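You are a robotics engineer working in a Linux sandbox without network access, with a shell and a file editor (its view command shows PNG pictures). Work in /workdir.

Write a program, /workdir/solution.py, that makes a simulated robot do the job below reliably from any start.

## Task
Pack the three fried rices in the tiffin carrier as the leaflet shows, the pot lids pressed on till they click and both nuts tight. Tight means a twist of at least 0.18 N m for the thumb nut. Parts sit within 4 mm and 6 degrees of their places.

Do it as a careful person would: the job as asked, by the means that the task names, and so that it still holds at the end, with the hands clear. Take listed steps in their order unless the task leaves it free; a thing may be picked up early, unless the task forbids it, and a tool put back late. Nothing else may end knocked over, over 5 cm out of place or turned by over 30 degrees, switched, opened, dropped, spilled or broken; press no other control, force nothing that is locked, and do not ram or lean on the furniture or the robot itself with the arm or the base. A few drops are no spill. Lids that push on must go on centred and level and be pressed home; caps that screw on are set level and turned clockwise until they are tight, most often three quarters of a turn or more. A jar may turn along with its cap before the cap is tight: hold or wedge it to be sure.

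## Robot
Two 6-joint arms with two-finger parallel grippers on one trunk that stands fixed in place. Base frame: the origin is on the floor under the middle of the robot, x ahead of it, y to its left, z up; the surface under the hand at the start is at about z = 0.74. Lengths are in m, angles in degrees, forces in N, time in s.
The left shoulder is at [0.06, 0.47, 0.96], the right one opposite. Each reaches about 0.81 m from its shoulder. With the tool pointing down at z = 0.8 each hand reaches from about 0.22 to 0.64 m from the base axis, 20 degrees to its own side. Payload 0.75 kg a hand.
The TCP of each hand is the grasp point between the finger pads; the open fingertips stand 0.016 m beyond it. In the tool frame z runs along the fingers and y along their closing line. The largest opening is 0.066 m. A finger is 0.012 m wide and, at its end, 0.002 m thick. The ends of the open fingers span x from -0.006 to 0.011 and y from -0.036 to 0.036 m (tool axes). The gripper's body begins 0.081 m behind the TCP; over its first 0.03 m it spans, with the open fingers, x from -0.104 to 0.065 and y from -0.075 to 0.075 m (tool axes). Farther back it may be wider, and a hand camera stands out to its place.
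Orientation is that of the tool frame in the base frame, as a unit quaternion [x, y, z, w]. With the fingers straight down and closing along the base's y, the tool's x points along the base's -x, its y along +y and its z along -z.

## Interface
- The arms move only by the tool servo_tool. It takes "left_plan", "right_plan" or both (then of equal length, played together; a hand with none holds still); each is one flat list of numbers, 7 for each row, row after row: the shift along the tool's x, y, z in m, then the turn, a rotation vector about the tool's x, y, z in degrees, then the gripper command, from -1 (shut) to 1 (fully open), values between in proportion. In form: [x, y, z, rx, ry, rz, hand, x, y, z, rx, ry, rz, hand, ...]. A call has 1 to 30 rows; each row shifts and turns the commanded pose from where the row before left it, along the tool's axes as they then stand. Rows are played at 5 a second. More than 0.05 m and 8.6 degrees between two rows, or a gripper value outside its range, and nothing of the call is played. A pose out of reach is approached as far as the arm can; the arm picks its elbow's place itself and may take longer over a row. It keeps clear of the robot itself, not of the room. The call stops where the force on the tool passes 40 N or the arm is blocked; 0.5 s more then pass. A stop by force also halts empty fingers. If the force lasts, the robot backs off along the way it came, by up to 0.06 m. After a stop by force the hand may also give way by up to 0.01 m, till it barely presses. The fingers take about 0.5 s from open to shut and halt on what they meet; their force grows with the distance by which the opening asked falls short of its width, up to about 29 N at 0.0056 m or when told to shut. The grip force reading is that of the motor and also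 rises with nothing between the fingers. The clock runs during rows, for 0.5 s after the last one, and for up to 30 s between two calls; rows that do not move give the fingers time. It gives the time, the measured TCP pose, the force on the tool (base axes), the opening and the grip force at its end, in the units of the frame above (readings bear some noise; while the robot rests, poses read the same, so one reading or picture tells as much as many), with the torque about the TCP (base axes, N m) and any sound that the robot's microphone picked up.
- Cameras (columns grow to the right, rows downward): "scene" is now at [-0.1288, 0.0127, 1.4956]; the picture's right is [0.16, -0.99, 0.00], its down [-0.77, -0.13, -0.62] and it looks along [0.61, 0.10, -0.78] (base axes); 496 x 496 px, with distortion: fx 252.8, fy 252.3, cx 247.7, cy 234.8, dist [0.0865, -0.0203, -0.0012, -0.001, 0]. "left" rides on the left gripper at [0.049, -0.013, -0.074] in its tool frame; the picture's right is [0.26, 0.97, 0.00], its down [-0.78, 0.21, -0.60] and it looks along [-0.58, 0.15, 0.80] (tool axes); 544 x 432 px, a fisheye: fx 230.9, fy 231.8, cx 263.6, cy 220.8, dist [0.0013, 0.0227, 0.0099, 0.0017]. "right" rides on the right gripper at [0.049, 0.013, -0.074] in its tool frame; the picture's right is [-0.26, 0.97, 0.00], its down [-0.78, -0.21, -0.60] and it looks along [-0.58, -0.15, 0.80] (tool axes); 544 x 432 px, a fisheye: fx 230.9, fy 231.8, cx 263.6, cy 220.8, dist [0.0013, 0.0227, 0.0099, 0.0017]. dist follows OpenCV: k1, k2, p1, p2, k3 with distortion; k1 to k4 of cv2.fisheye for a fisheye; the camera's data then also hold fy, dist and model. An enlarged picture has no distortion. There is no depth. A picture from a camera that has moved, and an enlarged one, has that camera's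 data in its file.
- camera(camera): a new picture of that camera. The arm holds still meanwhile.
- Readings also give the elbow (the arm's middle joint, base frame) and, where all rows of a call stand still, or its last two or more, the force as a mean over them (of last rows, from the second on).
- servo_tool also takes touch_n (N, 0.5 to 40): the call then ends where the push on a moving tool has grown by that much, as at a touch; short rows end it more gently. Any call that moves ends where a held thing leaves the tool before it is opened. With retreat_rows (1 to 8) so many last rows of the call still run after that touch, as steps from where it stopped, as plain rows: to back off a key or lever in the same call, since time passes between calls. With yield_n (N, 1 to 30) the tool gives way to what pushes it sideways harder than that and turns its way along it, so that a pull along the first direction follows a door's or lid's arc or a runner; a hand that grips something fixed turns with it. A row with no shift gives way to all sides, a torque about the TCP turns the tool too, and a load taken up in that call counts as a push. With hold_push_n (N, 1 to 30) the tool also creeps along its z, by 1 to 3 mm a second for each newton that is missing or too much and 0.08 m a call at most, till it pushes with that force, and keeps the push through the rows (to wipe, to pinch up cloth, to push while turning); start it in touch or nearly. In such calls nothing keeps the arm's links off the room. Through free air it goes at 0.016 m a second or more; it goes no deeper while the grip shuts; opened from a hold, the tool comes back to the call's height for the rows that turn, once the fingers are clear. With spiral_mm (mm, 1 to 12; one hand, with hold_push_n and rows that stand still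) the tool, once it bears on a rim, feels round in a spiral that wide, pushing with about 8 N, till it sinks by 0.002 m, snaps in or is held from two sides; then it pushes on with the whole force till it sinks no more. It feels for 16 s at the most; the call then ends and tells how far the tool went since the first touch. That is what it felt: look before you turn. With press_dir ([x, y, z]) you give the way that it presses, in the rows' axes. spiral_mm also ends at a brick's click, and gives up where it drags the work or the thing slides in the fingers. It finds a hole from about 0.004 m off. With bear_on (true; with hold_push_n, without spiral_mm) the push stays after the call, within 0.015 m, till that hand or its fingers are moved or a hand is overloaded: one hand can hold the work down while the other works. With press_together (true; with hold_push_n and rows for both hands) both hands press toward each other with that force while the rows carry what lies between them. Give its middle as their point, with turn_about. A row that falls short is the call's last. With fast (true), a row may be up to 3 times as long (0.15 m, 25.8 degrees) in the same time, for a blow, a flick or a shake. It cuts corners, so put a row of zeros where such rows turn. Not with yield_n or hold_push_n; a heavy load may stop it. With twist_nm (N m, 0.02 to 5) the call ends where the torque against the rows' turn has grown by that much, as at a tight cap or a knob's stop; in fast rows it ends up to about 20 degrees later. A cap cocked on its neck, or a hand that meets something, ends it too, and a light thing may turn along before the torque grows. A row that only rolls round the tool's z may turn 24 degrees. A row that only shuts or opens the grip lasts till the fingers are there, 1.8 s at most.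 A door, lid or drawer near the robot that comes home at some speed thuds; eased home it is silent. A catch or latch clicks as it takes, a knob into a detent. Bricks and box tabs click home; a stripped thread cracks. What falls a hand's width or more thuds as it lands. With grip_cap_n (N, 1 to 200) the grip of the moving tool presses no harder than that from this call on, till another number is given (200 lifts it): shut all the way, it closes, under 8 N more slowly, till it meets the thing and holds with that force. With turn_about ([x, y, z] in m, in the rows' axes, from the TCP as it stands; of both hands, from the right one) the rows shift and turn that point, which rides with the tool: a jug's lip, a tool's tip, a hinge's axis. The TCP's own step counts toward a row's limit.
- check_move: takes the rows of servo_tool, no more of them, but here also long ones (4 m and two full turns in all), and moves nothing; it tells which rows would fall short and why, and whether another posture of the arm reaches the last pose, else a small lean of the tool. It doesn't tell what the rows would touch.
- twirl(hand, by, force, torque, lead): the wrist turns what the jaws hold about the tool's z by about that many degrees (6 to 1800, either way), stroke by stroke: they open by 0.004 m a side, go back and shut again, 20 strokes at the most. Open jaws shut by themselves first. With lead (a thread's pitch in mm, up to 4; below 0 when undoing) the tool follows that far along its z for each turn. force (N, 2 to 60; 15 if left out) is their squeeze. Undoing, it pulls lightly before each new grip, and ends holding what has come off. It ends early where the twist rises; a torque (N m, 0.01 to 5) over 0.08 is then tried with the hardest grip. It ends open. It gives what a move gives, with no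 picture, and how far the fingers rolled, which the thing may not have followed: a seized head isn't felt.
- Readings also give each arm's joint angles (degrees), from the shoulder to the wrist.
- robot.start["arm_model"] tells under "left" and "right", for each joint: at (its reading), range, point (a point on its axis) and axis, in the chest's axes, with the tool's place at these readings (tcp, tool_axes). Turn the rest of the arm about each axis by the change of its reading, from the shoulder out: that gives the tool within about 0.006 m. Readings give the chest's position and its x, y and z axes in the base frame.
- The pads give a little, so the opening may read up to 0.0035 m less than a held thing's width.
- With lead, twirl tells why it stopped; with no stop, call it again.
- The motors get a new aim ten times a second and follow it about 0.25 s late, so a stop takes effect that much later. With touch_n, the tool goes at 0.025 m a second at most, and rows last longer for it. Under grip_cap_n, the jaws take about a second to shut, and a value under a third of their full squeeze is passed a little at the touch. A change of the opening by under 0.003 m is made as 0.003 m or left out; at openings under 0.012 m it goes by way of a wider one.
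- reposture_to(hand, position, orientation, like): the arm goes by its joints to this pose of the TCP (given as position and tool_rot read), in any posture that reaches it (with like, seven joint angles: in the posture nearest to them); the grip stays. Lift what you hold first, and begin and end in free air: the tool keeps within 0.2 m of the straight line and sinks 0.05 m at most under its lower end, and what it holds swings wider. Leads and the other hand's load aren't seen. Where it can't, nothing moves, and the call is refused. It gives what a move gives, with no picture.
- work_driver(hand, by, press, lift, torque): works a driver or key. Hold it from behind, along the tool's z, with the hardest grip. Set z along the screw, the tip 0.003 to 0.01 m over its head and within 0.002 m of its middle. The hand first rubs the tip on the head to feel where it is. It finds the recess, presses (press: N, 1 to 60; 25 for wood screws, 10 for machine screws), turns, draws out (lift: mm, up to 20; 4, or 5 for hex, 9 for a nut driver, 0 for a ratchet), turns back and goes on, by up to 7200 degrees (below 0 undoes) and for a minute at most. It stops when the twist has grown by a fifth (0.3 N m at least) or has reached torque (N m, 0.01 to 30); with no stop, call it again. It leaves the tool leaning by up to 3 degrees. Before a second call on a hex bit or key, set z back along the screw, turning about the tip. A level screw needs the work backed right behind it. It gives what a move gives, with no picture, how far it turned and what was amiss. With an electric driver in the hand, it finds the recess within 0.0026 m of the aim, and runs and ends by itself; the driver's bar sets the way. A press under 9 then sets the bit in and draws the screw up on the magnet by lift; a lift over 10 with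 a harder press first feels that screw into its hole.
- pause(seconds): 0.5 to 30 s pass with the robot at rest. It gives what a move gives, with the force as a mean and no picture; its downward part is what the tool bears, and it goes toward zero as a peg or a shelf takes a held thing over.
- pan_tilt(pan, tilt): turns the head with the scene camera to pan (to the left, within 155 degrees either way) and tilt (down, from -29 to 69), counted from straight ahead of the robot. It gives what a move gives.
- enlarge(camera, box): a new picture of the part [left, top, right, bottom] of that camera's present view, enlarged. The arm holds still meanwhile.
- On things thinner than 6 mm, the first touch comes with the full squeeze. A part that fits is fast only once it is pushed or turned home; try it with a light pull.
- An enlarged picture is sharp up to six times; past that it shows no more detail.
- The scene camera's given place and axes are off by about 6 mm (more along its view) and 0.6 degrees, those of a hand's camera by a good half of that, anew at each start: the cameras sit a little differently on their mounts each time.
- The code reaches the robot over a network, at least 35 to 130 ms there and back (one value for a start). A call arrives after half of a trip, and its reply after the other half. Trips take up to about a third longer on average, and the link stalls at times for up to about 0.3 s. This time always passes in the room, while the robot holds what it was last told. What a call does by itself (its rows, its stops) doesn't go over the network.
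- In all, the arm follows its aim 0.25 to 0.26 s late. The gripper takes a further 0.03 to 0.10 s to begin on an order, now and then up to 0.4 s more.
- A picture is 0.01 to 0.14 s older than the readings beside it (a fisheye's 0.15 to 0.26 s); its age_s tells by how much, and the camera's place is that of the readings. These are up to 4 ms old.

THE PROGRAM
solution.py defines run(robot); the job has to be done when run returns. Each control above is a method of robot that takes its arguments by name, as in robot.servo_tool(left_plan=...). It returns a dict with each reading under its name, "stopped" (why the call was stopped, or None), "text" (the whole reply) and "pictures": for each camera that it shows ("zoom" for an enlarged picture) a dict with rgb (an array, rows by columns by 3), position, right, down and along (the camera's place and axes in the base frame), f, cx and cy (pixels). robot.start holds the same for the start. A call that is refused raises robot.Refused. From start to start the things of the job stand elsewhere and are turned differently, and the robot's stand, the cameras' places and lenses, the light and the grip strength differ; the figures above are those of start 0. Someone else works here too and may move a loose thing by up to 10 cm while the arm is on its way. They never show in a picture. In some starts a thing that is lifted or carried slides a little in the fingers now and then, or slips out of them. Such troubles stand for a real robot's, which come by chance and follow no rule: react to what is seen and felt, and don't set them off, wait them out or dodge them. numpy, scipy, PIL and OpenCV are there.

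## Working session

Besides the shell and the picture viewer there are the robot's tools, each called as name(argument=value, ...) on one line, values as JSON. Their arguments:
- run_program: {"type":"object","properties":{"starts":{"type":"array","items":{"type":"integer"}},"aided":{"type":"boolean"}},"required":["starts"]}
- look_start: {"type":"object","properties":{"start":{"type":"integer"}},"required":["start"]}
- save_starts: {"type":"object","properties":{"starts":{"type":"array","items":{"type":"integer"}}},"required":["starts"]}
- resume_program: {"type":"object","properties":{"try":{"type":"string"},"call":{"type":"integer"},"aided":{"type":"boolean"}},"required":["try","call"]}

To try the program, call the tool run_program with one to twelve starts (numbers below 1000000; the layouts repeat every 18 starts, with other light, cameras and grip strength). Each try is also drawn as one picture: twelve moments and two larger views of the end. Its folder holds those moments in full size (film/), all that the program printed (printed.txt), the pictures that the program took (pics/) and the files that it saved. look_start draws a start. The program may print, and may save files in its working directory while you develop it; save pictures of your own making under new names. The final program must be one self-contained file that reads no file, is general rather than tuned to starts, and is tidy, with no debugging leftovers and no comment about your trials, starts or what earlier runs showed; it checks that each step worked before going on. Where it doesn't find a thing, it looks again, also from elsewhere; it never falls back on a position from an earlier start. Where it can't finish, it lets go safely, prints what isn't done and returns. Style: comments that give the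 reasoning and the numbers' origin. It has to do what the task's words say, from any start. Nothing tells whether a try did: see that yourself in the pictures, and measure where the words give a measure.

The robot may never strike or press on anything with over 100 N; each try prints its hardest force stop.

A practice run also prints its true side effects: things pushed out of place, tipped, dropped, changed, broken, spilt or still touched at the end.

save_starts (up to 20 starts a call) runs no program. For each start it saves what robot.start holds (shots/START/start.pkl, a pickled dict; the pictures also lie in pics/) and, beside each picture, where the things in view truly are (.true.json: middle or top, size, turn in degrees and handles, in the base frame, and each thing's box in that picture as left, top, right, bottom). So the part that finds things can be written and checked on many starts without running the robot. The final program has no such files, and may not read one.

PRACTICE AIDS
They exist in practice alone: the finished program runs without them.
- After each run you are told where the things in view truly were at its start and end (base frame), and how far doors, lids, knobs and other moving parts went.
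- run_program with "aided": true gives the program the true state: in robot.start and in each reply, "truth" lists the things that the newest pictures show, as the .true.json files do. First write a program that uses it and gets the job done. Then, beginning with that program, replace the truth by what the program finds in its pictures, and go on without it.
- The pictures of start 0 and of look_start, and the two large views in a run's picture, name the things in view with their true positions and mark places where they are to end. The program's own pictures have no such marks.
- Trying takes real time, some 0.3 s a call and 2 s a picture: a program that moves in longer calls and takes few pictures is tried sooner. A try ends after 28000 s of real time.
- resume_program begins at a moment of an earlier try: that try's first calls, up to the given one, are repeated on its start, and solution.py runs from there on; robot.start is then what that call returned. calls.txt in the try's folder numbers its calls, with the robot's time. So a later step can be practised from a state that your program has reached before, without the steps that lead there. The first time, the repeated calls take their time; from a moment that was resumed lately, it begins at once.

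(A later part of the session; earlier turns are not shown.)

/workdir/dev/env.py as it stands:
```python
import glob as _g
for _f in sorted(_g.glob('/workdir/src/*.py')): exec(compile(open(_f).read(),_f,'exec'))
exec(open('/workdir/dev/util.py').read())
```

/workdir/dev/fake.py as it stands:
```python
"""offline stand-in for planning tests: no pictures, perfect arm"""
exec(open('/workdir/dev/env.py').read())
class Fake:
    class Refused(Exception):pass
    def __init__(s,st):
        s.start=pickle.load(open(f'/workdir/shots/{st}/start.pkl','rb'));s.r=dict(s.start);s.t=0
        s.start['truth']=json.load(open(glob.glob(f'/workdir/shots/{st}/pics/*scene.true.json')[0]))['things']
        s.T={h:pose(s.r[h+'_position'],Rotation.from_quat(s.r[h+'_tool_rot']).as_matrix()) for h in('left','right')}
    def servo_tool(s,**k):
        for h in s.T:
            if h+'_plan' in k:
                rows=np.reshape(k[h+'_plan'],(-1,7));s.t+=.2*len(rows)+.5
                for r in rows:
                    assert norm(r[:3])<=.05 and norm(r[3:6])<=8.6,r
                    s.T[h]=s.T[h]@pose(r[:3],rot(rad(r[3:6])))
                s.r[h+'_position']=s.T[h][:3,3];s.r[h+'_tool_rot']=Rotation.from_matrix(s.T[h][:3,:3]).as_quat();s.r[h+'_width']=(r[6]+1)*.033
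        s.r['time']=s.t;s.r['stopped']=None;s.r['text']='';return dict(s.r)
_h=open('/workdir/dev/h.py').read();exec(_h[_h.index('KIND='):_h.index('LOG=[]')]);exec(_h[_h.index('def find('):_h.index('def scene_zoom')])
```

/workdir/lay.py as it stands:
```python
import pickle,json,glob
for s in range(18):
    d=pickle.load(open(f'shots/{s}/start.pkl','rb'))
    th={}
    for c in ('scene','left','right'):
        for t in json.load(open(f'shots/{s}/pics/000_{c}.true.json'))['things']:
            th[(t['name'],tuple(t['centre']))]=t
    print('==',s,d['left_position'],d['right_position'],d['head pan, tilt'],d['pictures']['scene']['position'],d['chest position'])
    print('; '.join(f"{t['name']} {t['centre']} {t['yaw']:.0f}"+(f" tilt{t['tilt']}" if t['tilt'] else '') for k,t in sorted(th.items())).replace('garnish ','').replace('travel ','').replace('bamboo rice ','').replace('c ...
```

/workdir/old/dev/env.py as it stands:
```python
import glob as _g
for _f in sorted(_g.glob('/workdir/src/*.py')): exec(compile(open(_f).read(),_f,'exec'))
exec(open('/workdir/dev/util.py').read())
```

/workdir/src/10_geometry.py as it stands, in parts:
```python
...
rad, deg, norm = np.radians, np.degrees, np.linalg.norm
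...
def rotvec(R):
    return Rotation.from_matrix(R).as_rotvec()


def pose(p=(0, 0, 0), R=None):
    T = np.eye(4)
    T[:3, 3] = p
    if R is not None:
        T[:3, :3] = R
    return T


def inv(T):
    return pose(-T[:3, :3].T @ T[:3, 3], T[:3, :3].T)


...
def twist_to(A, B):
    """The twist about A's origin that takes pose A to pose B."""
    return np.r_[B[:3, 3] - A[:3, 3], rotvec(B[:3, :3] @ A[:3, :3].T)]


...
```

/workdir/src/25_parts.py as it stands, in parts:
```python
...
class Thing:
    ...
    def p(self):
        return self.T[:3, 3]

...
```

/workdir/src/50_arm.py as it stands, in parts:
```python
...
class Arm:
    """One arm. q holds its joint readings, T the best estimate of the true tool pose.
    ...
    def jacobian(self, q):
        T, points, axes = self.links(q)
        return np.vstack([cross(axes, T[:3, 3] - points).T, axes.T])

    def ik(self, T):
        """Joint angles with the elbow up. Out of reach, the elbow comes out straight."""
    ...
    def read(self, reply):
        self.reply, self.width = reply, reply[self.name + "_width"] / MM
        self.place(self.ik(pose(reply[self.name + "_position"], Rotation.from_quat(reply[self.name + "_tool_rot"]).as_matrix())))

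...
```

View /workdir/tmp/a.png

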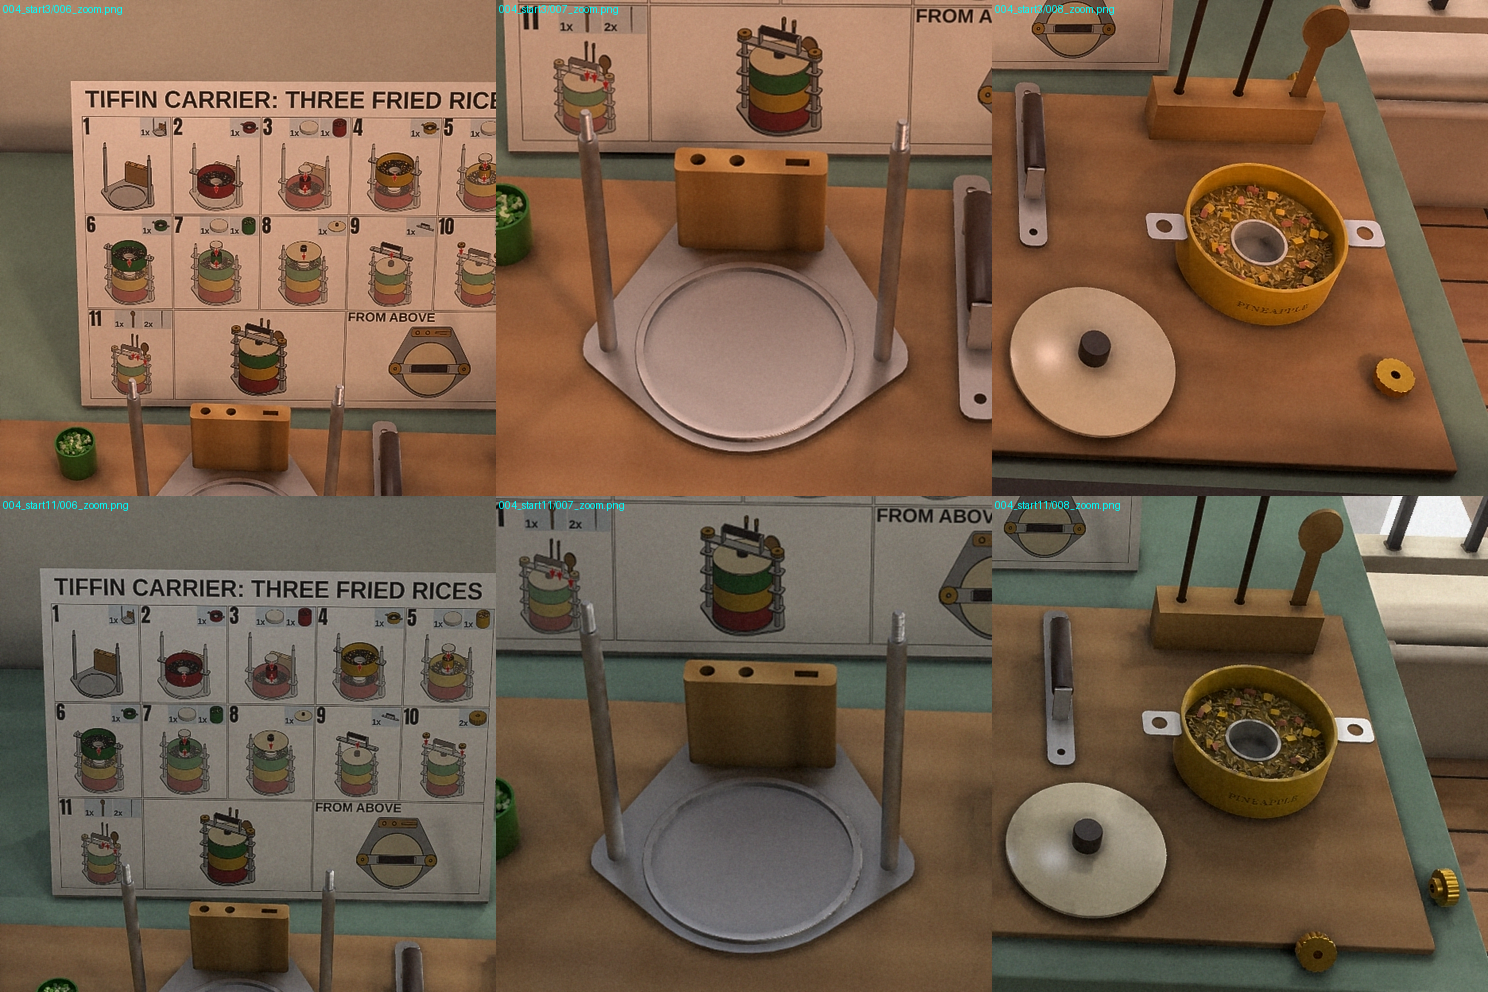

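```bash
cd /workdir; grep -v "^L" runs/008_start3/printed.txt | sed -n 14,62p | cut -c1-130; python - <<'E'
import pickle
d=pickle.load(open('/workdir/shots/3/start.pkl','rb'));print(list(d.keys()))
E
```

```text
   m l n27 e[  0.16   0.04 -10.72][ 1.78 -0.51 -0.06] F[ 3.9 -6.4 -1.3] t48.1  
   off [ 0.32 -0.44 -4.44] [-1.97  0.32 -0.25]
   m l n1 e[ 0.12 -1.28 -3.83][ 0.23 -0.1   0.19] F[  9.3 -13.    0.3] t50.0  
   m l n1 e[-0.38  0.41 -1.82][ 0.31 -0.01  0.19] F[ 6.1 -8.3 -1.6] t51.5  
   m l n1 e[1.7  0.52 3.76][-0.42 -0.11 -0.14] F[  8.2 -10.8  -0.2] t52.9  
   m l n1 e[1.01 1.71 0.78][ 0.06  0.06 -0.14] F[-2.5  3.8 -5.1] t54.4  
   m l n1 e[-0.19 -0.28  2.17][-0.26 -0.11  0.18] F[-1.7  3.3 -4.1] t55.9  
   off [-0.58  0.8   1.48] [ 0.4  -0.13  0.15]
   m l n1 e[-0.12  0.49  2.48][-0.15 -0.15  0.14] F[-2.8  4.8 -3.9] t57.8  
   m l n1 e[ 0.58 -0.3   3.66][-0.22 -0.39 -0.02] F[ 2.2 -4.  -1.3] t59.3  
   m l n1 e[-1.02  0.59 -2.59][ 0.49  0.35 -0.02] F[ 3.2 -3.8 -1.2] t60.9  
   m l n1 e[ 0.78 -0.9  -0.92][ 0.01  0.02 -0.02] F[ 7.3 -9.  -0.4] t62.3  
   m l n1 e[-0.82  1.18 -3.09][ 0.41  0.27 -0.02] F[-3.9  5.7 -6.7] t63.8  
   off [ 1.   -0.79 -3.38] [-0.44 -0.32 -0.21]
   m l n1 e[ 0.3  -0.67 -0.73][-0.24 -0.27  0.01] F[ 7.4 -9.6  0. ] t65.9  
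   m l n1 e[-1.41  0.73  1.5 ][0.16 0.15 0.  ] F[-3.5  3.5 -5.9] t67.4  
   m l n1 e[-0.21 -0.26  2.18][-0.16 -0.02  0.  ] F[-2.7  5.3 -4.4] t68.8  
   m l n1 e[-1.    0.33  0.19][0.08 0.06 0.01] F[-6.5  8.2 -7.9] t70.3  
   m l n1 e[ 0.19 -0.16  0.58][ 0.   -0.02  0.17] F[-3.6  3.9 -4.7] t71.8  
   off [-0.35  0.56  0.51] [ 0.1  -0.19  0.32]
   m l n1 e[ 0.52 -0.95  0.84][-0.21 -0.05 -0.05] F[  6.6 -10.   -0.2] t73.7  
   m l n1 e[ 0.92 -0.46 -1.56][-0.05 -0.2  -0.04] F[-2.3  2.2 -4.6] t75.2  
   m l n1 e[ 0.33  0.13 -3.94][ 0.11 -0.04 -0.04] F[  7.5 -10.3   0.3] t76.8  
   m l n1 e[-0.19  0.06  3.16][-0.05  0.12 -0.06] F[ 7.5 -9.4 -0.6] t78.3  
   m l n1 e[-0.78  0.34 -1.03][ 0.19  0.21 -0.05] F[-3.8  5.1 -5.3] t79.7  
   m l n3 e[ 0.36 -0.21 -1.64][ 0.12 -0.2  -0.02] F[ 5.2 -7.6 -1.2] t81.6  
  GATE 144 0 [  0.54   0.66 134.96  -1.12   0.67 134.54]
   off [-0.56  0.51  2.74] [ 0.13 -0.16 -0.47]
   m l n1 e[ 0.69 -1.57  2.92][-0.53 -0.49  0.  ] F[ 5.4 -6.6 -0.6] t84.2  
   m l n1 e[-0.72  0.91 -0.72][0.42 0.35 0.16] F[-6.4  7.  -5.5] t85.7  
   m l n1 e[ 0.19 -0.09 -2.44][ 0.02  0.1  -0.16] F[  8.  -10.4   0.6] t87.1  
   m l n1 e[ 0.09 -0.08 -0.55][ 0.03 -0.23 -0.16] F[ 5.9 -7.8 -1.6] t88.6  
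   off [-0.35  0.79 -0.51] [ 0.11 -0.09 -0.13]
   m l n1 e[0.22 0.22 0.55][-0.01  0.01 -0.1 ] F[ 1.1 -0.4 -2.2] t90.5  
   off [-0.01  0.78  0.19] [ 0.12 -0.16 -0.1 ]
   m l n4 e[ 0.44 -0.34  2.92][-0.34 -0.16  0.03] F[ 1.7 -2.4 -0.1] t93.0  
  GATE 127 0 [ -0.06   1.18 124.24  -0.48   1.2  121.64]
   m l n12 e[ 0.31 -1.19  3.02][-0.33 -0.02  0.09] F[ 3.1 -4.2 -1.4] t97.4  
  low [-0.53  3.76 13.61] [ 4.09 -0.13 -0.07]
   m l n4 e[-0.42 -0.83  4.93][-0.2  -0.07  0.16] F[-1.3  1.7 -2.8] t100.0  
  seat [-0.03  1.33  1.61] [ 0.29 -0.09  0.19]
   m l n3 e[ 0.37 -0.04 -2.99][ 0.   -0.32  0.11] F[-4.2  4.4 -1.7] t103.6  
  DONE [-0.16  0.86 -0.46] [ 0.3   0.12 -0.51]
PLAN red pot left 1.85 lean 28.0 [-55.  39.  91.  22.  70.  39.] [-58.  47.  72.  31.  50. 103.]
   m l n13 e[ 1.57 -0.77  4.38][-0.64 -0.58  0.05] F[0.3 0.9 0.4] t109.1  
   m l n2 e[ 0.06 -0.88  0.49][-0.2   0.04 -0.06] F[-1.4  0.7 -1.6] t111.2  
   m l n2 e[-1.14  0.12 -0.59][-0.03  0.23 -0.03] F[-3.4  3.8 -1. ] t113.3  
   m l n1 e[ 1.16 -0.27  0.5 ][-0.16 -0.19  0.03] F[-0.1 -1.5 -0.3] t114.7  
   m l n4 e[-0.28 -0.55 -1.16][ 0.06  0.11 -0.01] F[ 1.6 -1.4 -1.1] t118.5  
['stopped', 'text', 'time', 'left_position', 'left_tool_rot', 'left_contact_force', 'left_wrist_torque', 'left_width', 'left_finger_force', 'left_joint angles', 'left_elbow', 'right_position', 'right_tool_rot', 'right_contact_force', 'right_wrist_torque', 'right_width', 'right_finger_force', 'right_joint angles', 'right_elbow', 'chest position', 'chest axes', 'head pan, tilt', 'pictures', 'arm_model']
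```

```bash
cd /workdir; cat > dev/id6.py <<'E'
exec(open('/workdir/dev/fake.py').read())
np.set_printoptions(precision=2,suppress=True,linewidth=170)
r=Fake(3);A={n:Arm(r,n) for n in('left','right')}
L=[l for l in pickle.load(open('runs/008_start3/log.pkl','rb')) if l[0]=='move']
prev=None
for k,l in enumerate(L):
    a=A[l[1]];m=np.linalg.solve(a.jacobian(l[2]),l[3])
    if prev is not None and 5<k<48: print(l[4],'want',deg(l[2]-m-prev),'miss',deg(m))
    prev=l[2]
E
python dev/id6.py; cat dev/e4.py | head -60
```

```text
4 want [-0.11  2.78  1.1   0.26 -4.21  0.16] miss [ 0.01 -0.18  0.43  0.05 -0.22  0.01]
1 want [-0.01  0.18 -0.43 -0.05  0.22 -0.02] miss [-0.06  0.28  0.11  0.03  0.05 -0.14]
1 want [ 0.06 -0.29 -0.11 -0.03 -0.05  0.14] miss [-0.03  0.2  -0.26 -0.11 -0.13  0.09]
1 want [ 0.03 -0.19  0.26  0.11  0.13 -0.09] miss [-0.08  0.22 -0.12  0.06 -0.06  0.08]
4 want [ 0.03 -3.82 -0.78  0.5   4.58 -0.49] miss [-0.03  1.    0.37  0.17  0.08  0.21]
27 want [-44.47  19.77 -64.09   2.48  48.39 -80.44] miss [-0.51  1.3  -0.31  1.45  0.18 -0.38]
1 want [ 0.66 -1.6   1.95 -1.62 -1.8   0.37] miss [-0.15  0.49 -0.18  0.22 -0.18 -0.33]
1 want [ 0.15 -0.49  0.17 -0.22  0.19  0.33] miss [-0.08  0.08  0.2   0.2  -0.04 -0.26]
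1 want [ 0.08 -0.07 -0.22 -0.19  0.05  0.26] miss [ 0.24 -0.23 -0.3  -0.17  0.12  0.37]
1 want [-0.24  0.23  0.3   0.17 -0.12 -0.37] miss [ 0.2  -0.16  0.14 -0.02  0.1   0.34]
1 want [-0.19  0.16 -0.14  0.01 -0.1  -0.33] miss [-0.01 -0.25  0.05 -0.06 -0.07 -0.2 ]
1 want [-0.12  0.32 -0.34  0.17  0.38  0.03] miss [ 0.01 -0.37  0.2   0.04 -0.04 -0.13]
1 want [-0.01  0.37 -0.21 -0.04  0.04  0.13] miss [-0.04 -0.23 -0.27  0.19  0.09 -0.01]
1 want [ 0.04  0.23  0.28 -0.18 -0.1   0.  ] miss [-0.05  0.32 -0.1   0.    0.38 -0.03]
1 want [ 0.05 -0.32  0.09 -0.   -0.37  0.03] miss [ 0.01  0.42 -0.6  -0.01  0.2   0.04]
1 want [-0.01 -0.43  0.62  0.01 -0.21 -0.03] miss [-0.    0.06  0.48  0.02 -0.05  0.01]
1 want [ 0.05 -0.03 -0.56 -0.16  0.11 -0.1 ] miss [-0.04 -0.18  0.48  0.08 -0.64 -0.06]
1 want [ 0.04  0.18 -0.48 -0.08  0.64  0.05] miss [-0.06 -0.21  0.09 -0.02  0.33 -0.07]
1 want [ 0.06  0.21 -0.1   0.02 -0.32  0.07] miss [-0.01 -0.11 -0.22 -0.08  0.18 -0.01]
1 want [ 0.01  0.11  0.22  0.08 -0.18  0.01] miss [-0.06 -0.17  0.27 -0.   -0.   -0.07]
1 want [ 0.06  0.17 -0.28  0.    0.    0.07] miss [-0.    0.08 -0.26  0.02  0.17 -0.17]
1 want [ 0.01 -0.22  0.52  0.01 -0.36  0.45] miss [ 0.02  0.14 -0.42 -0.09  0.08  0.06]
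1 want [-0.02 -0.15  0.43  0.09 -0.08 -0.06] miss [-0.    0.1   0.11  0.14 -0.37  0.04]
1 want [ 0.   -0.11 -0.09 -0.14  0.36 -0.04] miss [ 0.    0.07  0.62  0.1  -0.63  0.04]
1 want [-0.   -0.06 -0.65 -0.1   0.64 -0.05] miss [ 0.03  0.03 -0.67 -0.13  0.66  0.09]
1 want [-0.03 -0.04  0.67  0.13 -0.66 -0.08] miss [-0.02  0.06  0.08 -0.06  0.13  0.02]
3 want [ 0.02 -0.16  2.58  0.05 -2.7  -0.01] miss [-0.07  0.1   0.13  0.23 -0.26 -0.06]
1 want [-0.05  0.11  0.33 -0.07 -0.42 -0.37] miss [-0.07 -0.26 -0.06  0.09 -0.38 -0.08]
1 want [ 0.07  0.26  0.07 -0.08  0.37  0.07] miss [ 0.01  0.24 -0.31 -0.03  0.62 -0.14]
1 want [-0.01 -0.24  0.31  0.03 -0.61  0.15] miss [ 0.03  0.16  0.18 -0.07 -0.26  0.19]
1 want [-0.03 -0.15 -0.18  0.06  0.26 -0.19] miss [-0.07 -0.08  0.25  0.2  -0.28  0.08]
1 want [ 0.01  0.03 -0.14 -0.12  0.21 -0.09] miss [ 0.04 -0.02 -0.06 -0.01  0.08  0.14]
4 want [-0.01  0.17  2.07  0.02 -2.22 -0.09] miss [ 0.04 -0.27 -0.06 -0.07 -0.04  0.02]
12 want [ -0.05   6.61   9.5    0.07 -15.04  -0.22] miss [ 0.02 -0.2  -0.22 -0.18  0.14 -0.02]
4 want [-0.87  4.39 -5.11  2.32  4.07 -1.59] miss [-0.06 -0.47 -0.07 -0.07  0.35 -0.18]
3 want [ 0.04 -2.51 -2.03  0.01  4.31  0.21] miss [-0.06  0.1   0.41  0.27 -0.67 -0.27]
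13 want [ -0.38 -15.22  38.7   19.62  -6.01   6.53] miss [ 0.07 -0.73  0.2   0.16 -0.28 -0.18]
2 want [ 0.02  1.68  0.16 -0.09 -1.09 -0.27] miss [-0.01 -0.06 -0.08 -0.12 -0.05  0.12]
2 want [ 0.04  1.96  0.13  0.33 -1.71 -0.72] miss [-0.03 -0.01  0.13 -0.2  -0.06  0.12]
1 want [ 0.03  0.01 -0.13  0.2   0.06 -0.12] miss [ 0.08 -0.05 -0.06  0.11 -0.12 -0.06]
4 want [ 0.01 -3.53 -0.38 -0.47  3.62  1.56] miss [-0.05  0.23 -0.16 -0.07  0.03  0.02]
24 want [ -1.98   4.39 -14.97   6.92 -24.97  65.63] miss [ 0.01  0.35 -0.07  0.17  0.23  0.04]
def run(robot):
    L=Arm(robot,'left');R=Arm(robot,'right');log=[];t0=time.time()
    W=world(robot.start['truth'],build(DIM));F=W[-1].p
    def rec(tag,r,**k):
        log.append((tag,L.cmd.copy(),R.cmd.copy(),r,k));return r
    rec('start',robot.start)
    x=robot.start['left_position'][0]
    mode=int(np.argmin(np.abs(x-np.array([.336,.2747,.2629,.3367]))+np.abs(robot.start['left_position'][2]-np.array([.9852,1.0674,1.082,1.0205]))))
    def both(a,b,g=None):
        if g is not None: L.g=R.g=g
        r=robot.servo_tool(left_plan=L.rows(a),right_plan=R.rows(b));L.cmd=a[-1];R.cmd=b[-1];L.last=R.last=r
        if r['stopped'] or 'reach' in r['text']:print(r['text'][-200:])
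        return r
    TL=mk(tool(-40,12),[.40,.25,.93]);TR=mk(tool(40,12),[.38,-.2,.93])
    for A,T in((L,TL),(R,TR)):
        U=A.cmd.copy();U[2,3]=max(U[2,3],1.02);A.go(U,shifted(T,[0,0,.08]),T)
    qL=ik('left',TL);qR=ik('right',TR)
    def step(ds,**k):
        r=both([fk('left',qL+rad(d)) for d in ds],[fk('right',qR+rad(d)) for d in ds])
        rec('move',r,ds=np.array(ds),**k);pics()
    def pics():
        for h in('left','right'): rec('pic',robot.camera(camera=h),read=L.last,h=h)
    for g in(1,.3,-.4,-1):
        both([L.cmd],[R.cmd],g)
        for h in('left','right'):
            rec('fing',robot.camera(camera=h),read=L.last,h=h)
            rec('fzoom',robot.enlarge(camera=h,box=[150,100,380,330]),read=L.last,h=h)
    both([L.cmd],[R.cmd],1)
    one=np.ones(6);rng=np.random.default_rng(mode)
    if mode==0:
        for v in np.r_[np.arange(0,2.6,.25),np.arange(2.25,-2.6,-.25),np.arange(-2.25,1.1,.25)]: step([one*v])
    elif mode==1:
        d=np.zeros(6)
        for i in range(44):
            d=d*.8+rng.standard_normal(6)*(1.2 if i%3==0 else .5);step([d])
    elif mode==2:
        for v in(4,-4,0):
            step([one*v])
            for s in(1,3,8,20):
                L.last=rec('pause',robot.pause(seconds=s));pics()
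        B=np.array([.6,1.2,.8,.6,.6,.6])
        for i in range(14):
            d=rng.standard_normal(6)*1.5
            step([d+B*a for a in(2,-2,1.7,-1.7,1.4,-1.4,1.1,-1.1,.8,-.8,.5,-.5,0)],kind='ring')
        for i in range(10):
            d=rng.standard_normal(6)*1.5
            step([d-3,d-3,d-2,d-1,d],kind='one')
    else:
        d=np.zeros(6)
        for j in range(6):
            for v in(2.5,1.5,1,.5,-2.5,-1,0):
                d=np.zeros(6);d[j]=v;step([d])
    pickle.dump(log,open('log.pkl','wb'))
    print('t',time.time()-t0)
```

```bash
cd /workdir; cat dev/id2.py dev/id3.py; cat > dev/id7.py <<'E'
exec(open('/workdir/dev/fake.py').read())
np.set_printoptions(precision=2,suppress=True,linewidth=190)
r=Fake(3);A={n:Arm(r,n) for n in('left','right')}
for st in (2,6,10,14):
    log=pickle.load(open(f'runs/006_start{st}/log.pkl','rb'));mv=[l for l in log if l[0]=='move']
    kinds={m[4].get('kind') for m in mv};print(st,len(mv),kinds)
    def err(m,h):
        a=A[h];a.read(m[3]);return deg(a.q-a.ik(m[1 if h=='left' else 2]))
    if 'ring' in kinds:
        for k in('ring','one'):
            for h in A:
                E=np.array([err(m,h) for m in mv if m[4].get('kind')==k]);print(k,h,'mean',E.mean(0),'sd',E.std(0))
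    elif len(mv)==42 and abs(mv[0][4]['ds'][0,0]-2.5)<1e-6:
        for m in mv[7:21]+mv[28:35]: print(m[4]['ds'][0],err(m,'left')+m[4]['ds'][0])
    elif abs(mv[0][4]['ds']).max()==0:
        for m in mv[:32]: print(m[4]['ds'][0,0],err(m,'left'),err(m,'right'))
E
python dev/id7.py
```

```text
exec(open('/workdir/dev/env.py').read());import kin;from plot import plot
O=pickle.load(open('/workdir/tmp/id1.pkl','rb'));ims=[]
for key in[(2,'left'),(2,'right')]:
    h=key[1];R=O[key];qc=deg(np.array([r[0] for r in R]));q=deg(np.array([r[1] for r in R]));qt=deg(np.array([kin.ik(h,r[2]) for r in R]))
    for j in range(6): ims.append(plot([(qc[:,j]-qc[0,j],q[:,j]-qc[0,j]),(qc[:,j]-qc[0,j],qt[:,j]-qt[:,j].mean()+q[:,j].mean()-qc[0,j])],title=f'{key} q{j+1} red read, green true vs cmd'))
sheet(ims,'/workdir/tmp/a.png',3)
exec(open('/workdir/dev/env.py').read());import kin;from plot import plot
O=pickle.load(open('/workdir/tmp/id1.pkl','rb'));ims=[];OUT={}
for st in(2,6,14):
    log=pickle.load(open(f'/workdir/runs/006_start{st}/log.pkl','rb'))
    for h in('left','right'):
        def cam(p): return pose(p['position'],Rotation.from_matrix(np.column_stack([p[k] for k in("right","down","along")])).as_matrix())
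        M=inv(kin.pose(log[0][3],h))@cam(log[0][3]['pictures'][h])
        P=[(r,k) for tag,cl,cr,r,k in log if tag=='pic' and k['h']==h]
        if st==2:print(M,[k for k in P[0][0]],{k:v for k,v in P[0][0]['pictures'][h].items() if k!='rgb'},P[0][0]['text'])
        M0=inv(kin.pose(P[0][1]['read'],h))@cam(P[0][0]['pictures'][h])
        R=O[st,h];qc=deg(np.array([r[0] for r in R]));q=deg(np.array([r[1] for r in R]));qt=deg(np.array([kin.ik(h,r[2]@M0@inv(M)) for r in R]))
        qp=deg(np.array([kin.ik(h,cam(r['pictures'][h])@inv(M)) for r,k in P]))
        OUT[st,h]=(qc,q,qp,qt)
        print(st,h,'true-read sd',(qt-q).std(0).round(2),'true-pic',(qt-qp).std(0).round(2),'pic-read',(qp-q).std(0).round(2))
        if (st,h) in((2,'left'),(14,'right'),(6,'left')):
            for j in range(6): ims.append(plot([(np.arange(len(q)),(qt-qp)[:,j]-(qt-qp)[:,j].mean()),(np.arange(len(q)),(qp-qp[0])[:,j]*.1),(np.arange(len(q)),(qc-qp)[:,j]*.3)],h=230,title=f'{st} {h} q{j+1} r: true-pic g: pic*.1 b:(cmd-pic)*.3'))
sheet(ims,'/workdir/tmp/a.png',3);pickle.dump(OUT,open('/workdir/tmp/id3.pkl','wb'))
2 45 {None}
0.0 [ 0.34 -1.09  0.22 -0.67  0.12  0.82] [ 0.28 -0.15 -0.25  0.19 -0.13  0.07]
0.25 [ 0.35 -1.03 -0.13 -0.48  0.22  0.82] [ 0.11 -0.44 -0.36 -0.05 -0.38  0.01]
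0.5 [ 0.39 -1.07 -0.28 -0.29  0.1   0.9 ] [-0.11 -0.6  -0.37  0.03 -0.21 -0.35]
0.75 [ 0.43 -1.06 -0.34 -0.36 -0.    0.44] [-0.04 -0.63 -0.53 -0.14  0.03  0.2 ]
1.0 [ 0.32 -0.94 -0.21 -0.19  0.14  0.34] [-0.2  -0.63 -0.6   0.11  0.16 -0.06]
1.25 [ 0.12 -1.11  0.01  0.   -0.22  0.3 ] [-0.18 -0.92 -0.25  0.01 -0.22 -0.23]
1.5 [ 0.38 -1.04 -0.24 -0.35 -0.09  0.61] [-0.33 -0.65 -0.41  0.27 -0.27 -0.5 ]
1.75 [ 0.28 -1.16  0.06 -0.38 -0.39  0.67] [-0.29 -0.92 -0.23  0.1  -0.36 -0.61]
2.0 [ 0.3  -0.77 -0.21 -0.27 -0.02  0.47] [-0.08 -0.78 -0.31  0.05  0.07  0.01]
2.25 [ 0.25 -0.85 -0.47 -0.21 -0.13  0.53] [-0.2  -0.92 -0.32 -0.02 -0.1  -0.17]
2.5 [ 0.32 -0.98 -0.25 -0.41 -0.38  0.6 ] [-0.31 -0.99 -0.3   0.21 -0.1  -0.42]
2.25 [ 0.06 -0.73  0.03 -0.24 -0.08  0.  ] [-0.02 -0.7   0.    0.2   0.13 -0.  ]
2.0 [-0.16 -0.46  0.26 -0.37  0.2  -0.17] [ 0.21 -0.42  0.18  0.32  0.47  0.3 ]
1.75 [-0.04 -0.21  0.38 -0.5   0.41  0.39] [ 0.06 -0.22  0.42  0.49  0.12 -0.44]
1.5 [-0.06  0.02  0.54 -0.75  0.09  0.53] [ 0.08  0.06  0.41  0.48  0.32 -0.17]
1.25 [-0.01  0.28  0.55 -0.79  0.17  0.58] [0.3  0.25 0.54 0.11 0.35 0.11]
1.0 [-0.1   0.39  0.59 -0.59  0.16  0.14] [ 0.05  0.51  0.39  0.49  0.49 -0.2 ]
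0.75 [-0.17  0.79  0.53 -0.38  0.31 -0.06] [-0.02  0.74  0.12  0.61  0.6  -0.09]
0.5 [-0.09  0.94  0.69 -0.5  -0.03  0.1 ] [ 0.1   0.95  0.29  0.25  0.45 -0.17]
0.25 [-0.05  1.12  0.65 -0.39  0.19 -0.16] [ 0.14  1.21  0.27  0.37  0.29 -0.07]
0.0 [-0.04  1.23  0.44 -0.58  0.39  0.42] [0.19 1.33 0.47 0.47 0.27 0.01]
-0.25 [-0.14  1.24  0.43 -0.36  0.28  0.12] [ 0.14  1.46  0.49  0.51  0.24 -0.03]
-0.5 [-0.06  1.41  0.28 -0.54  0.35  0.3 ] [ 0.09  1.43  0.4   0.35  0.27 -0.16]
-0.75 [-0.08  1.39  0.42 -0.61  0.55  0.33] [0.2  1.18 0.54 0.28 0.01 0.17]
-1.0 [ 0.03  1.24  0.54 -0.73  0.32  0.42] [0.22 1.4  0.39 0.41 0.25 0.27]
-1.25 [ 0.14  1.21  0.69 -0.91  0.28  0.38] [0.26 1.35 0.55 0.18 0.2  0.14]
-1.5 [ 0.05  1.14  0.66 -0.84  0.13  0.16] [0.09 1.36 0.47 0.36 0.21 0.07]
-1.75 [-0.06  1.25  0.49 -0.58  0.2   0.09] [0.3  1.48 0.28 0.1  0.45 0.38]
-2.0 [ 0.06  1.11  0.66 -0.65  0.04  0.26] [ 0.03  1.43  0.32  0.49  0.35 -0.  ]
-2.25 [ 0.1   1.11  0.63 -0.6   0.18  0.29] [0.21 1.52 0.34 0.3  0.52 0.25]
-2.5 [ 0.11  1.01  0.59 -0.68  0.28  0.4 ] [-0.02  1.42  0.4   0.52  0.37 -0.  ]
-2.25 [ 0.26  0.68  0.44 -0.47 -0.24  0.46] [-0.3   1.15 -0.02  0.33  0.07 -0.32]
6 44 {None}Traceback (most recent call last):
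  File "/workdir/dev/id7.py", line 5, in <module>
    log=pickle.load(open(f'runs/006_start{st}/log.pkl','rb'));mv=[l for l in log if l[0]=='move']
                    ~~~~^^^^^^^^^^^^^^^^^^^^^^^^^^^^^^^^^^^^
FileNotFoundError: [Errno 2] No such file or directory: 'runs/006_start10/log.pkl'
```

```bash
cd /workdir; cat > dev/id7.py <<'E'
exec(open('/workdir/dev/fake.py').read())
np.set_printoptions(precision=2,suppress=True,linewidth=190)
r=Fake(3);A={n:Arm(r,n) for n in('left','right')}
def cam(p): return pose(p['position'],Rotation.from_matrix(np.column_stack([p[k] for k in("right","down","along")])).as_matrix())
def rd(r,h): return pose(r[h+'_position'],Rotation.from_quat(r[h+'_tool_rot']).as_matrix())
for st in (2,6,14):
  log=pickle.load(open(f'runs/006_start{st}/log.pkl','rb'))
  for h in A:
    a=A[h];P=[(cl if h=='left' else cr,r,k['read']) for tag,cl,cr,r,k in log if tag=='pic' and k['h']==h]
    Ms=[inv(rd(z,h))@cam(r['pictures'][h]) for c,r,z in P]
    M=pose(np.mean([m[:3,3] for m in Ms],0),Rotation.from_matrix([m[:3,:3] for m in Ms]).mean().as_matrix())
    E=np.array([twist_to(rd(z,h),cam(r['pictures'][h])@inv(M)) for c,r,z in P])
    M0=inv(rd(log[0][3],h))@cam(log[0][3]['pictures'][h])
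    print(st,h,'pic-read sd',E.std(0)[:3]*1e3,deg(E.std(0)[3:]),'M',M[:3,3]*1e3,deg(rotvec(M[:3,:3])),'start',M0[:3,3]*1e3,deg(rotvec(M0[:3,:3])))
    if st==2 and h=='right':
        print(list(P[0][1].keys()))
        for c,r,z in P[:24]: print(deg(a.ik(cam(r['pictures'][h])@inv(M))-a.ik(c)),deg(a.ik(rd(z,h))-a.ik(c)),z[h+'_joint angles'])
E
python dev/id7.py
```

```text
2 left pic-read sd [0.23 0.15 0.18] [0.04 0.06 0.05] M [ 48.17 -12.75 -73.75] [-31.21 -23.98  72.49] start [ 48.39 -13.16 -73.75] [-31.3  -24.06  72.49]
2 right pic-read sd [0.21 0.18 0.23] [0.06 0.06 0.04] M [ 50.26  13.83 -73.43] [-25.72 -33.44 100.82] start [ 50.44  13.21 -73.21] [-25.67 -33.4  100.83]
['stopped', 'text', 'taken', 'truth', 'pictures']
[ 0.24 -0.2  -0.18  0.2  -0.17  0.04] [ 0.28 -0.15 -0.25  0.19 -0.13  0.07] [40.4, 8.4, 0.0, 105.3, 0.1, 53.8, 0.3]
[ 0.14 -0.38 -0.48 -0.1  -0.29 -0.02] [ 0.11 -0.44 -0.36 -0.05 -0.38  0.01] [40.6, 8.4, 0.0, 105.4, 0.1, 53.9, 0.4]
[-0.07 -0.56 -0.4  -0.04 -0.13 -0.29] [-0.11 -0.6  -0.37  0.03 -0.21 -0.35] [40.6, 8.4, 0.0, 105.7, 0.4, 54.3, 0.4]
[-0.07 -0.64 -0.47 -0.02 -0.04  0.05] [-0.04 -0.63 -0.53 -0.14  0.03  0.2 ] [40.9, 8.6, 0.0, 105.8, 0.7, 54.6, 1.0]
[-0.26 -0.71 -0.45  0.19  0.02 -0.2 ] [-0.2  -0.63 -0.6   0.11  0.16 -0.06] [40.9, 8.8, 0.0, 106.1, 1.1, 55.0, 1.0]
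[-0.18 -0.89 -0.22  0.03 -0.2  -0.23] [-0.18 -0.92 -0.25  0.01 -0.22 -0.23] [41.3, 8.9, 0.0, 106.5, 1.2, 55.0, 1.2]
[-0.3  -0.71 -0.33  0.28 -0.27 -0.47] [-0.33 -0.65 -0.41  0.27 -0.27 -0.5 ] [41.4, 9.3, 0.0, 106.7, 1.7, 55.2, 1.2]
[-0.33 -0.86 -0.27  0.21 -0.33 -0.68] [-0.29 -0.92 -0.23  0.1  -0.36 -0.61] [41.6, 9.4, 0.0, 107.0, 1.9, 55.4, 1.3]
[-0.08 -0.71 -0.33  0.06  0.11  0.07] [-0.08 -0.78 -0.31  0.05  0.07  0.01] [42.1, 9.8, 0.0, 107.2, 2.0, 56.1, 2.2]
[-0.19 -0.92 -0.3  -0.03 -0.12 -0.16] [-0.2  -0.92 -0.32 -0.02 -0.1  -0.17] [42.2, 9.9, 0.0, 107.5, 2.2, 56.1, 2.3]
[-0.27 -0.98 -0.27  0.22 -0.14 -0.41] [-0.31 -0.99 -0.3   0.21 -0.1  -0.42] [42.4, 10.0, 0.0, 107.8, 2.6, 56.3, 2.3]
[-0.   -0.68 -0.    0.18  0.14 -0.01] [-0.02 -0.7   0.    0.2   0.13 -0.  ] [42.4, 10.1, 0.0, 107.8, 2.4, 56.4, 2.4]
[ 0.2  -0.43  0.22  0.36  0.4   0.23] [ 0.21 -0.42  0.18  0.32  0.47  0.3 ] [42.4, 10.1, 0.0, 107.8, 2.3, 56.4, 2.4]
[ 0.1  -0.2   0.37  0.44  0.2  -0.31] [ 0.06 -0.22  0.42  0.49  0.12 -0.44] [42.0, 10.1, 0.0, 107.7, 2.1, 55.9, 1.6]
[ 0.06  0.07  0.41  0.52  0.32 -0.24] [ 0.08  0.06  0.41  0.48  0.32 -0.17] [41.7, 10.1, 0.0, 107.5, 2.0, 55.8, 1.4]
[0.29 0.31 0.45 0.18 0.37 0.04] [0.3  0.25 0.54 0.11 0.35 0.11] [41.7, 10.1, 0.0, 107.3, 1.4, 55.6, 1.5]
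[ 0.05  0.52  0.42  0.42  0.46 -0.15] [ 0.05  0.51  0.39  0.49  0.49 -0.2 ] [41.3, 10.0, 0.0, 107.0, 1.3, 55.4, 1.1]
[-0.01  0.75  0.1   0.58  0.43 -0.09] [-0.02  0.74  0.12  0.61  0.6  -0.09] [40.9, 10.0, 0.0, 106.4, 1.3, 55.3, 0.8]
[ 0.05  0.94  0.28  0.18  0.43 -0.14] [ 0.1   0.95  0.29  0.25  0.45 -0.17] [40.8, 10.0, 0.0, 106.3, 0.6, 54.9, 0.6]
[ 0.07  1.21  0.2   0.44  0.24 -0.18] [ 0.14  1.21  0.27  0.37  0.29 -0.07] [40.5, 10.0, 0.0, 106.1, 0.6, 54.4, 0.3]
[0.22 1.35 0.4  0.36 0.39 0.13] [0.19 1.33 0.47 0.47 0.27 0.01] [40.4, 9.9, 0.0, 106.0, 0.3, 54.3, 0.3]
[0.15 1.43 0.56 0.48 0.12 0.04] [ 0.14  1.46  0.49  0.51  0.24 -0.03] [40.1, 9.7, 0.0, 105.9, 0.2, 53.8, 0.0]
[ 0.04  1.35  0.46  0.35  0.21 -0.13] [ 0.09  1.43  0.4   0.35  0.27 -0.16] [39.8, 9.4, 0.0, 105.5, -0.3, 53.7, -0.4]
[ 0.15  1.16  0.55  0.37 -0.04  0.08] [0.2  1.18 0.54 0.28 0.01 0.17] [39.6, 9.0, 0.0, 105.4, -0.4, 53.2, -0.5]
6 left pic-read sd [0.26 0.28 0.22] [0.07 0.08 0.07] M [ 48.85 -13.36 -73.83] [-31.17 -23.93  72.46] start [ 49.42 -13.26 -73.74] [-31.28 -23.9   72.46]
6 right pic-read sd [0.33 0.34 0.36] [0.07 0.09 0.08] M [ 47.36  13.04 -73.69] [-25.75 -33.35 100.83] start [ 47.79  13.45 -74.2 ] [-25.71 -33.31 100.8 ]
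14 left pic-read sd [0.18 0.23 0.19] [0.06 0.06 0.06] M [ 48.99 -12.83 -73.92] [-31.11 -23.96  72.44] start [ 49.06 -12.86 -73.64] [-31.24 -23.96  72.42]
14 right pic-read sd [0.23 0.25 0.26] [0.07 0.07 0.06] M [ 47.96  12.16 -73.86] [-25.65 -33.37 100.84] start [ 47.64  12.51 -74.02] [-25.64 -33.3  100.83]
```

```bash
cd /workdir; grep TWIRL runs/008_start21/printed.txt | cut -c1-900 | head -2; grep SOUND runs/008_start3/printed.txt; grep -n twirl runs/008_start21/calls.txt; grep -B1 twirl runs/008_start21/calls.txt | head -4; tail -5 runs/006_start10/printed.txt; python lay.py | head -30 | cut -c1-220
```

```text
TWIRL ['time: 78.4', 'right_position: [0.4275, -0.0264, 0.9332]', 'right_tool_rot: [-0.372, 0.926, 0.006, 0.069]', 'right_contact_force: [-1.7, -4.6, -1.6]', 'right_mean force: [-1.04, -4.53, 5.67]', 'right_wrist_torque: [0.06, -0.11, 0.02]', 'right_width: 0.009', 'right_finger_force: 0.7', 'right_joint angles: [51.5, 44.0, 0.0, 46.7, -3.3, 82.2, 7.8]', 'heard: thud', 'fingers rolled: 0.0', 'strokes: 0', 'stopped: the grip shut on nothing'] {'head pan, tilt', 'fingers rolled', 'truth', 'stopped', 'strokes', 'heard', 'pictures', 'chest position', 'chest axes', 'time', 'text'}
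TWIRL ['time: 81.3', 'right_position: [0.4299, -0.0279, 0.9339]', 'right_tool_rot: [-0.371, 0.926, 0.006, 0.07]', 'right_contact_force: [1.0, -0.7, 0.3]', 'right_mean force: [1.74, -1.67, -0.81]', 'right_wrist_torque: [-0.02, -0.06, 0.04]', 'right_width: 0.0', 'right_finger_force: 25.7', 'right_joint angles: [51.3, 43.9, 0.0, 46.7, -3.4, 82.1, 7.9]', 'fingers rolled: 0.0', 'strokes: 0', 'stopped: the jaws are shut, and hold nothing'] {'head pan, tilt', 'fingers rolled', 'truth', 'stopped', 'strokes', 'pictures', 'chest position', 'chest axes', 'time', 'text'}
   SOUND heard: snap
48:48 78.4 s twirl
52:52 81.3 s twirl
56:56 84.3 s twirl
60:60 87.2 s twirl
47 76.4 s enlarge
48 78.4 s twirl
--
51 79.0 s enlarge
           ~~~~~~~~~~~~^^
Refused: row 1 steps farther than a row can; nothing moved
== 0 [0.3014, 0.1866, 1.1117] [0.3214, -0.1489, 1.0166] [9.3, 51.5] [-0.1288  0.0127  1.4956] [0.0001, -0.0002, 0.9599]
paddle [0.637, -0.275, 0.824] -90 tilt1; handle [0.574, -0.07, 0.771] 0; lid [0.404, -0.085, 0.764] -90; green pot [0.565, 0.217, 0.766] -128; green tier [0.391, 0.426, 0.774] 78; pot lid [0.379, 0.097, 0.754] -90; pot l
== 1 [0.2776, 0.0839, 1.0674] [0.3713, -0.1918, 1.0195] [1.8, 60.1] [-0.1376  0.0022  1.4845] [-0.0001, 0.0, 0.9601]
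paddle [0.537, -0.325, 0.824] -90 tilt1; handle [0.474, -0.12, 0.771] 0; lid [0.304, -0.135, 0.764] -90; green pot [0.475, 0.166, 0.766] -170; green tier [0.28, 0.343, 0.774] -132; pot lid [0.279, 0.047, 0.754] -90; pot 
== 2 [0.336, 0.1125, 0.9852] [0.3289, -0.1304, 0.9862] [6.8, 56.9] [-0.1343  0.0087  1.4883] [0.0002, -0.0, 0.9601]
paddle [0.587, -0.325, 0.824] -90 tilt1; handle [0.524, -0.12, 0.771] 0; lid [0.354, -0.135, 0.764] -90; green pot [0.39, 0.1, 0.766] 48; green tier [0.361, 0.356, 0.774] 9; pot lid [0.294, 0.02, 0.754] -93; pot lid [0.3
== 3 [0.3152, 0.162, 1.0638] [0.3162, -0.16, 1.0893] [7.3, 49.4] [-0.1262  0.0104  1.4986] [0.0001, 0.0002, 0.96]
paddle [0.537, -0.325, 0.824] -90 tilt1; handle [0.493, -0.1, 0.771] 179; lid [0.304, -0.135, 0.764] -90; green pot [0.518, 0.176, 0.766] -112; green tier [0.264, 0.353, 0.774] 71; pot lid [0.279, -0.021, 0.754] -90; pot
== 4 [0.2629, 0.1228, 1.0723] [0.3393, -0.1013, 1.0313] [8.4, 62.7] [-0.1416  0.0096  1.4813] [-0.0002, -0.0001, 0.9602]
paddle [0.537, -0.275, 0.824] -90 tilt1; handle [0.474, -0.07, 0.771] 0; lid [0.304, -0.085, 0.764] -90; green pot [0.455, 0.261, 0.766] -176; green tier [0.274, 0.405, 0.774] -60; pot lid [0.248, 0.033, 0.754] -16; pot 
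== 5 [0.337, 0.1085, 0.9851] [0.2708, -0.1039, 1.0613] [2.2, 43.9] [-0.1207  0.0033  1.5065] [-0.0001, 0.0001, 0.96]
paddle [0.587, -0.325, 0.824] -90 tilt1; handle [0.524, -0.12, 0.771] 0; lid [0.354, -0.135, 0.764] -90; green pot [0.411, 0.164, 0.766] -166; green tier [0.431, 0.331, 0.774] -77; pot lid [0.285, 0.046, 0.754] -4; pot l
== 6 [0.2747, 0.0939, 1.0674] [0.3639, -0.2064, 1.0186] [3.0, 51.8] [-0.1281  0.0042  1.4952] [0.0001, -0.0, 0.96]
paddle [0.587, -0.325, 0.824] -90 tilt1; handle [0.524, -0.12, 0.771] 0; lid [0.354, -0.135, 0.764] -90; green pot [0.491, 0.158, 0.766] 85; green tier [0.369, 0.33, 0.774] -90; pot lid [0.335, -0.247, 0.754] -60; pot li
== 7 [0.323, 0.1442, 1.0221] [0.3185, -0.1548, 1.0289] [1.5, 52.1] [-0.1284  0.0021  1.4948] [-0.0, 0.0, 0.9601]
paddle [0.587, -0.325, 0.824] -90 tilt1; handle [0.524, -0.12, 0.771] 0; lid [0.354, -0.135, 0.764] -90; green pot [0.563, 0.163, 0.766] -5; green tier [0.369, 0.33, 0.774] -90; pot lid [0.281, -0.02, 0.753] 102 tilt26; 
== 8 [0.4473, 0.3017, 1.015] [0.3595, -0.6766, 1.0477] [11.8, 41.7] [-0.1206  0.018   1.5099] [-0.0, -0.0, 0.9599]
paddle [0.637, -0.225, 0.824] -90 tilt1; handle [0.574, -0.02, 0.771] 0; lid [0.404, -0.035, 0.764] -90; green pot [0.57, 0.26, 0.766] -20; green tier [0.418, 0.451, 0.774] -96; pot lid [0.35, 0.141, 0.754] 119; pot lid 
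== 9 [0.3831, 0.1672, 0.9859] [0.3998, -0.208, 0.9857] [3.7, 50.5] [-0.1268  0.0052  1.497 ] [-0.0, 0.0, 0.96]
paddle [0.637, -0.325, 0.824] -90 tilt1; handle [0.574, -0.12, 0.771] 0; lid [0.404, -0.135, 0.764] -90; green pot [0.568, 0.157, 0.766] -3; green tier [0.408, 0.399, 0.774] 98; pot lid [0.327, 0.125, 0.752] 92 tilt20; p
== 10 [0.2629, 0.1234, 1.082] [0.2661, -0.1148, 1.0774] [7.2, 55.9] [-0.1331  0.0094  1.4897] [-0.0, 0.0001, 0.9599]
paddle [0.587, -0.325, 0.824] -90 tilt1; handle [0.524, -0.12, 0.771] 0; lid [0.354, -0.135, 0.764] -90; green pot [0.459, 0.19, 0.766] 108; green tier [0.36, 0.386, 0.774] 167; pot lid [0.329, -0.021, 0.754] -90; pot li
== 11 [0.3824, 0.1681, 0.9854] [0.3761, -0.1814, 0.9854] [9.3, 46.3] [-0.1238  0.0137  1.503 ] [0.0001, 0.0001, 0.96]
paddle [0.637, -0.275, 0.824] -90 tilt1; handle [0.574, -0.07, 0.771] 0; lid [0.404, -0.085, 0.764] -90; green pot [0.555, 0.23, 0.766] -144; green tier [0.412, 0.415, 0.774] -116; pot lid [0.34, 0.035, 0.754] -74; pot l
== 12 [0.3186, 0.1552, 1.0413] [0.333, -0.1194, 0.9858] [10.1, 59.9] [-0.1383  0.0122  1.4846] [-0.0001, 0.0002, 0.9601]
paddle [0.537, -0.275, 0.824] -90 tilt1; handle [0.491, -0.201, 0.771] 88; lid [0.304, -0.085, 0.764] -90; green pot [0.511, 0.252, 0.766] -101; green tier [0.301, 0.403, 0.774] 65; pot lid [0.23, 0.032, 0.753] -85 tilt2
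== 13 [0.3671, 0.265, 1.0132] [0.3409, -0.0953, 0.985] [9.2, 43.2] [-0.1211  0.0138  1.5076] [-0.0, -0.0001, 0.96]
paddle [0.587, -0.275, 0.824] -90 tilt1; handle [0.524, -0.07, 0.771] 0; lid [0.354, -0.085, 0.764] -90; green pot [0.553, 0.217, 0.766] 146; green tier [0.346, 0.457, 0.774] 121; pot lid [0.315, 0.18, 0.754] -52; pot li
== 14 [0.3367, 0.1113, 1.0205] [0.261, -0.1262, 1.0906] [6.5, 47.9] [-0.1247  0.0094  1.5007] [-0.0, 0.0, 0.96]
paddle [0.587, -0.325, 0.824] -90 tilt1; handle [0.538, -0.121, 0.771] 169; lid [0.354, -0.135, 0.764] -90; green pot [0.536, 0.207, 0.766] 0; green tier [0.34, 0.397, 0.774] 130; pot lid [0.297, 0.153, 0.754] 59; pot li
```

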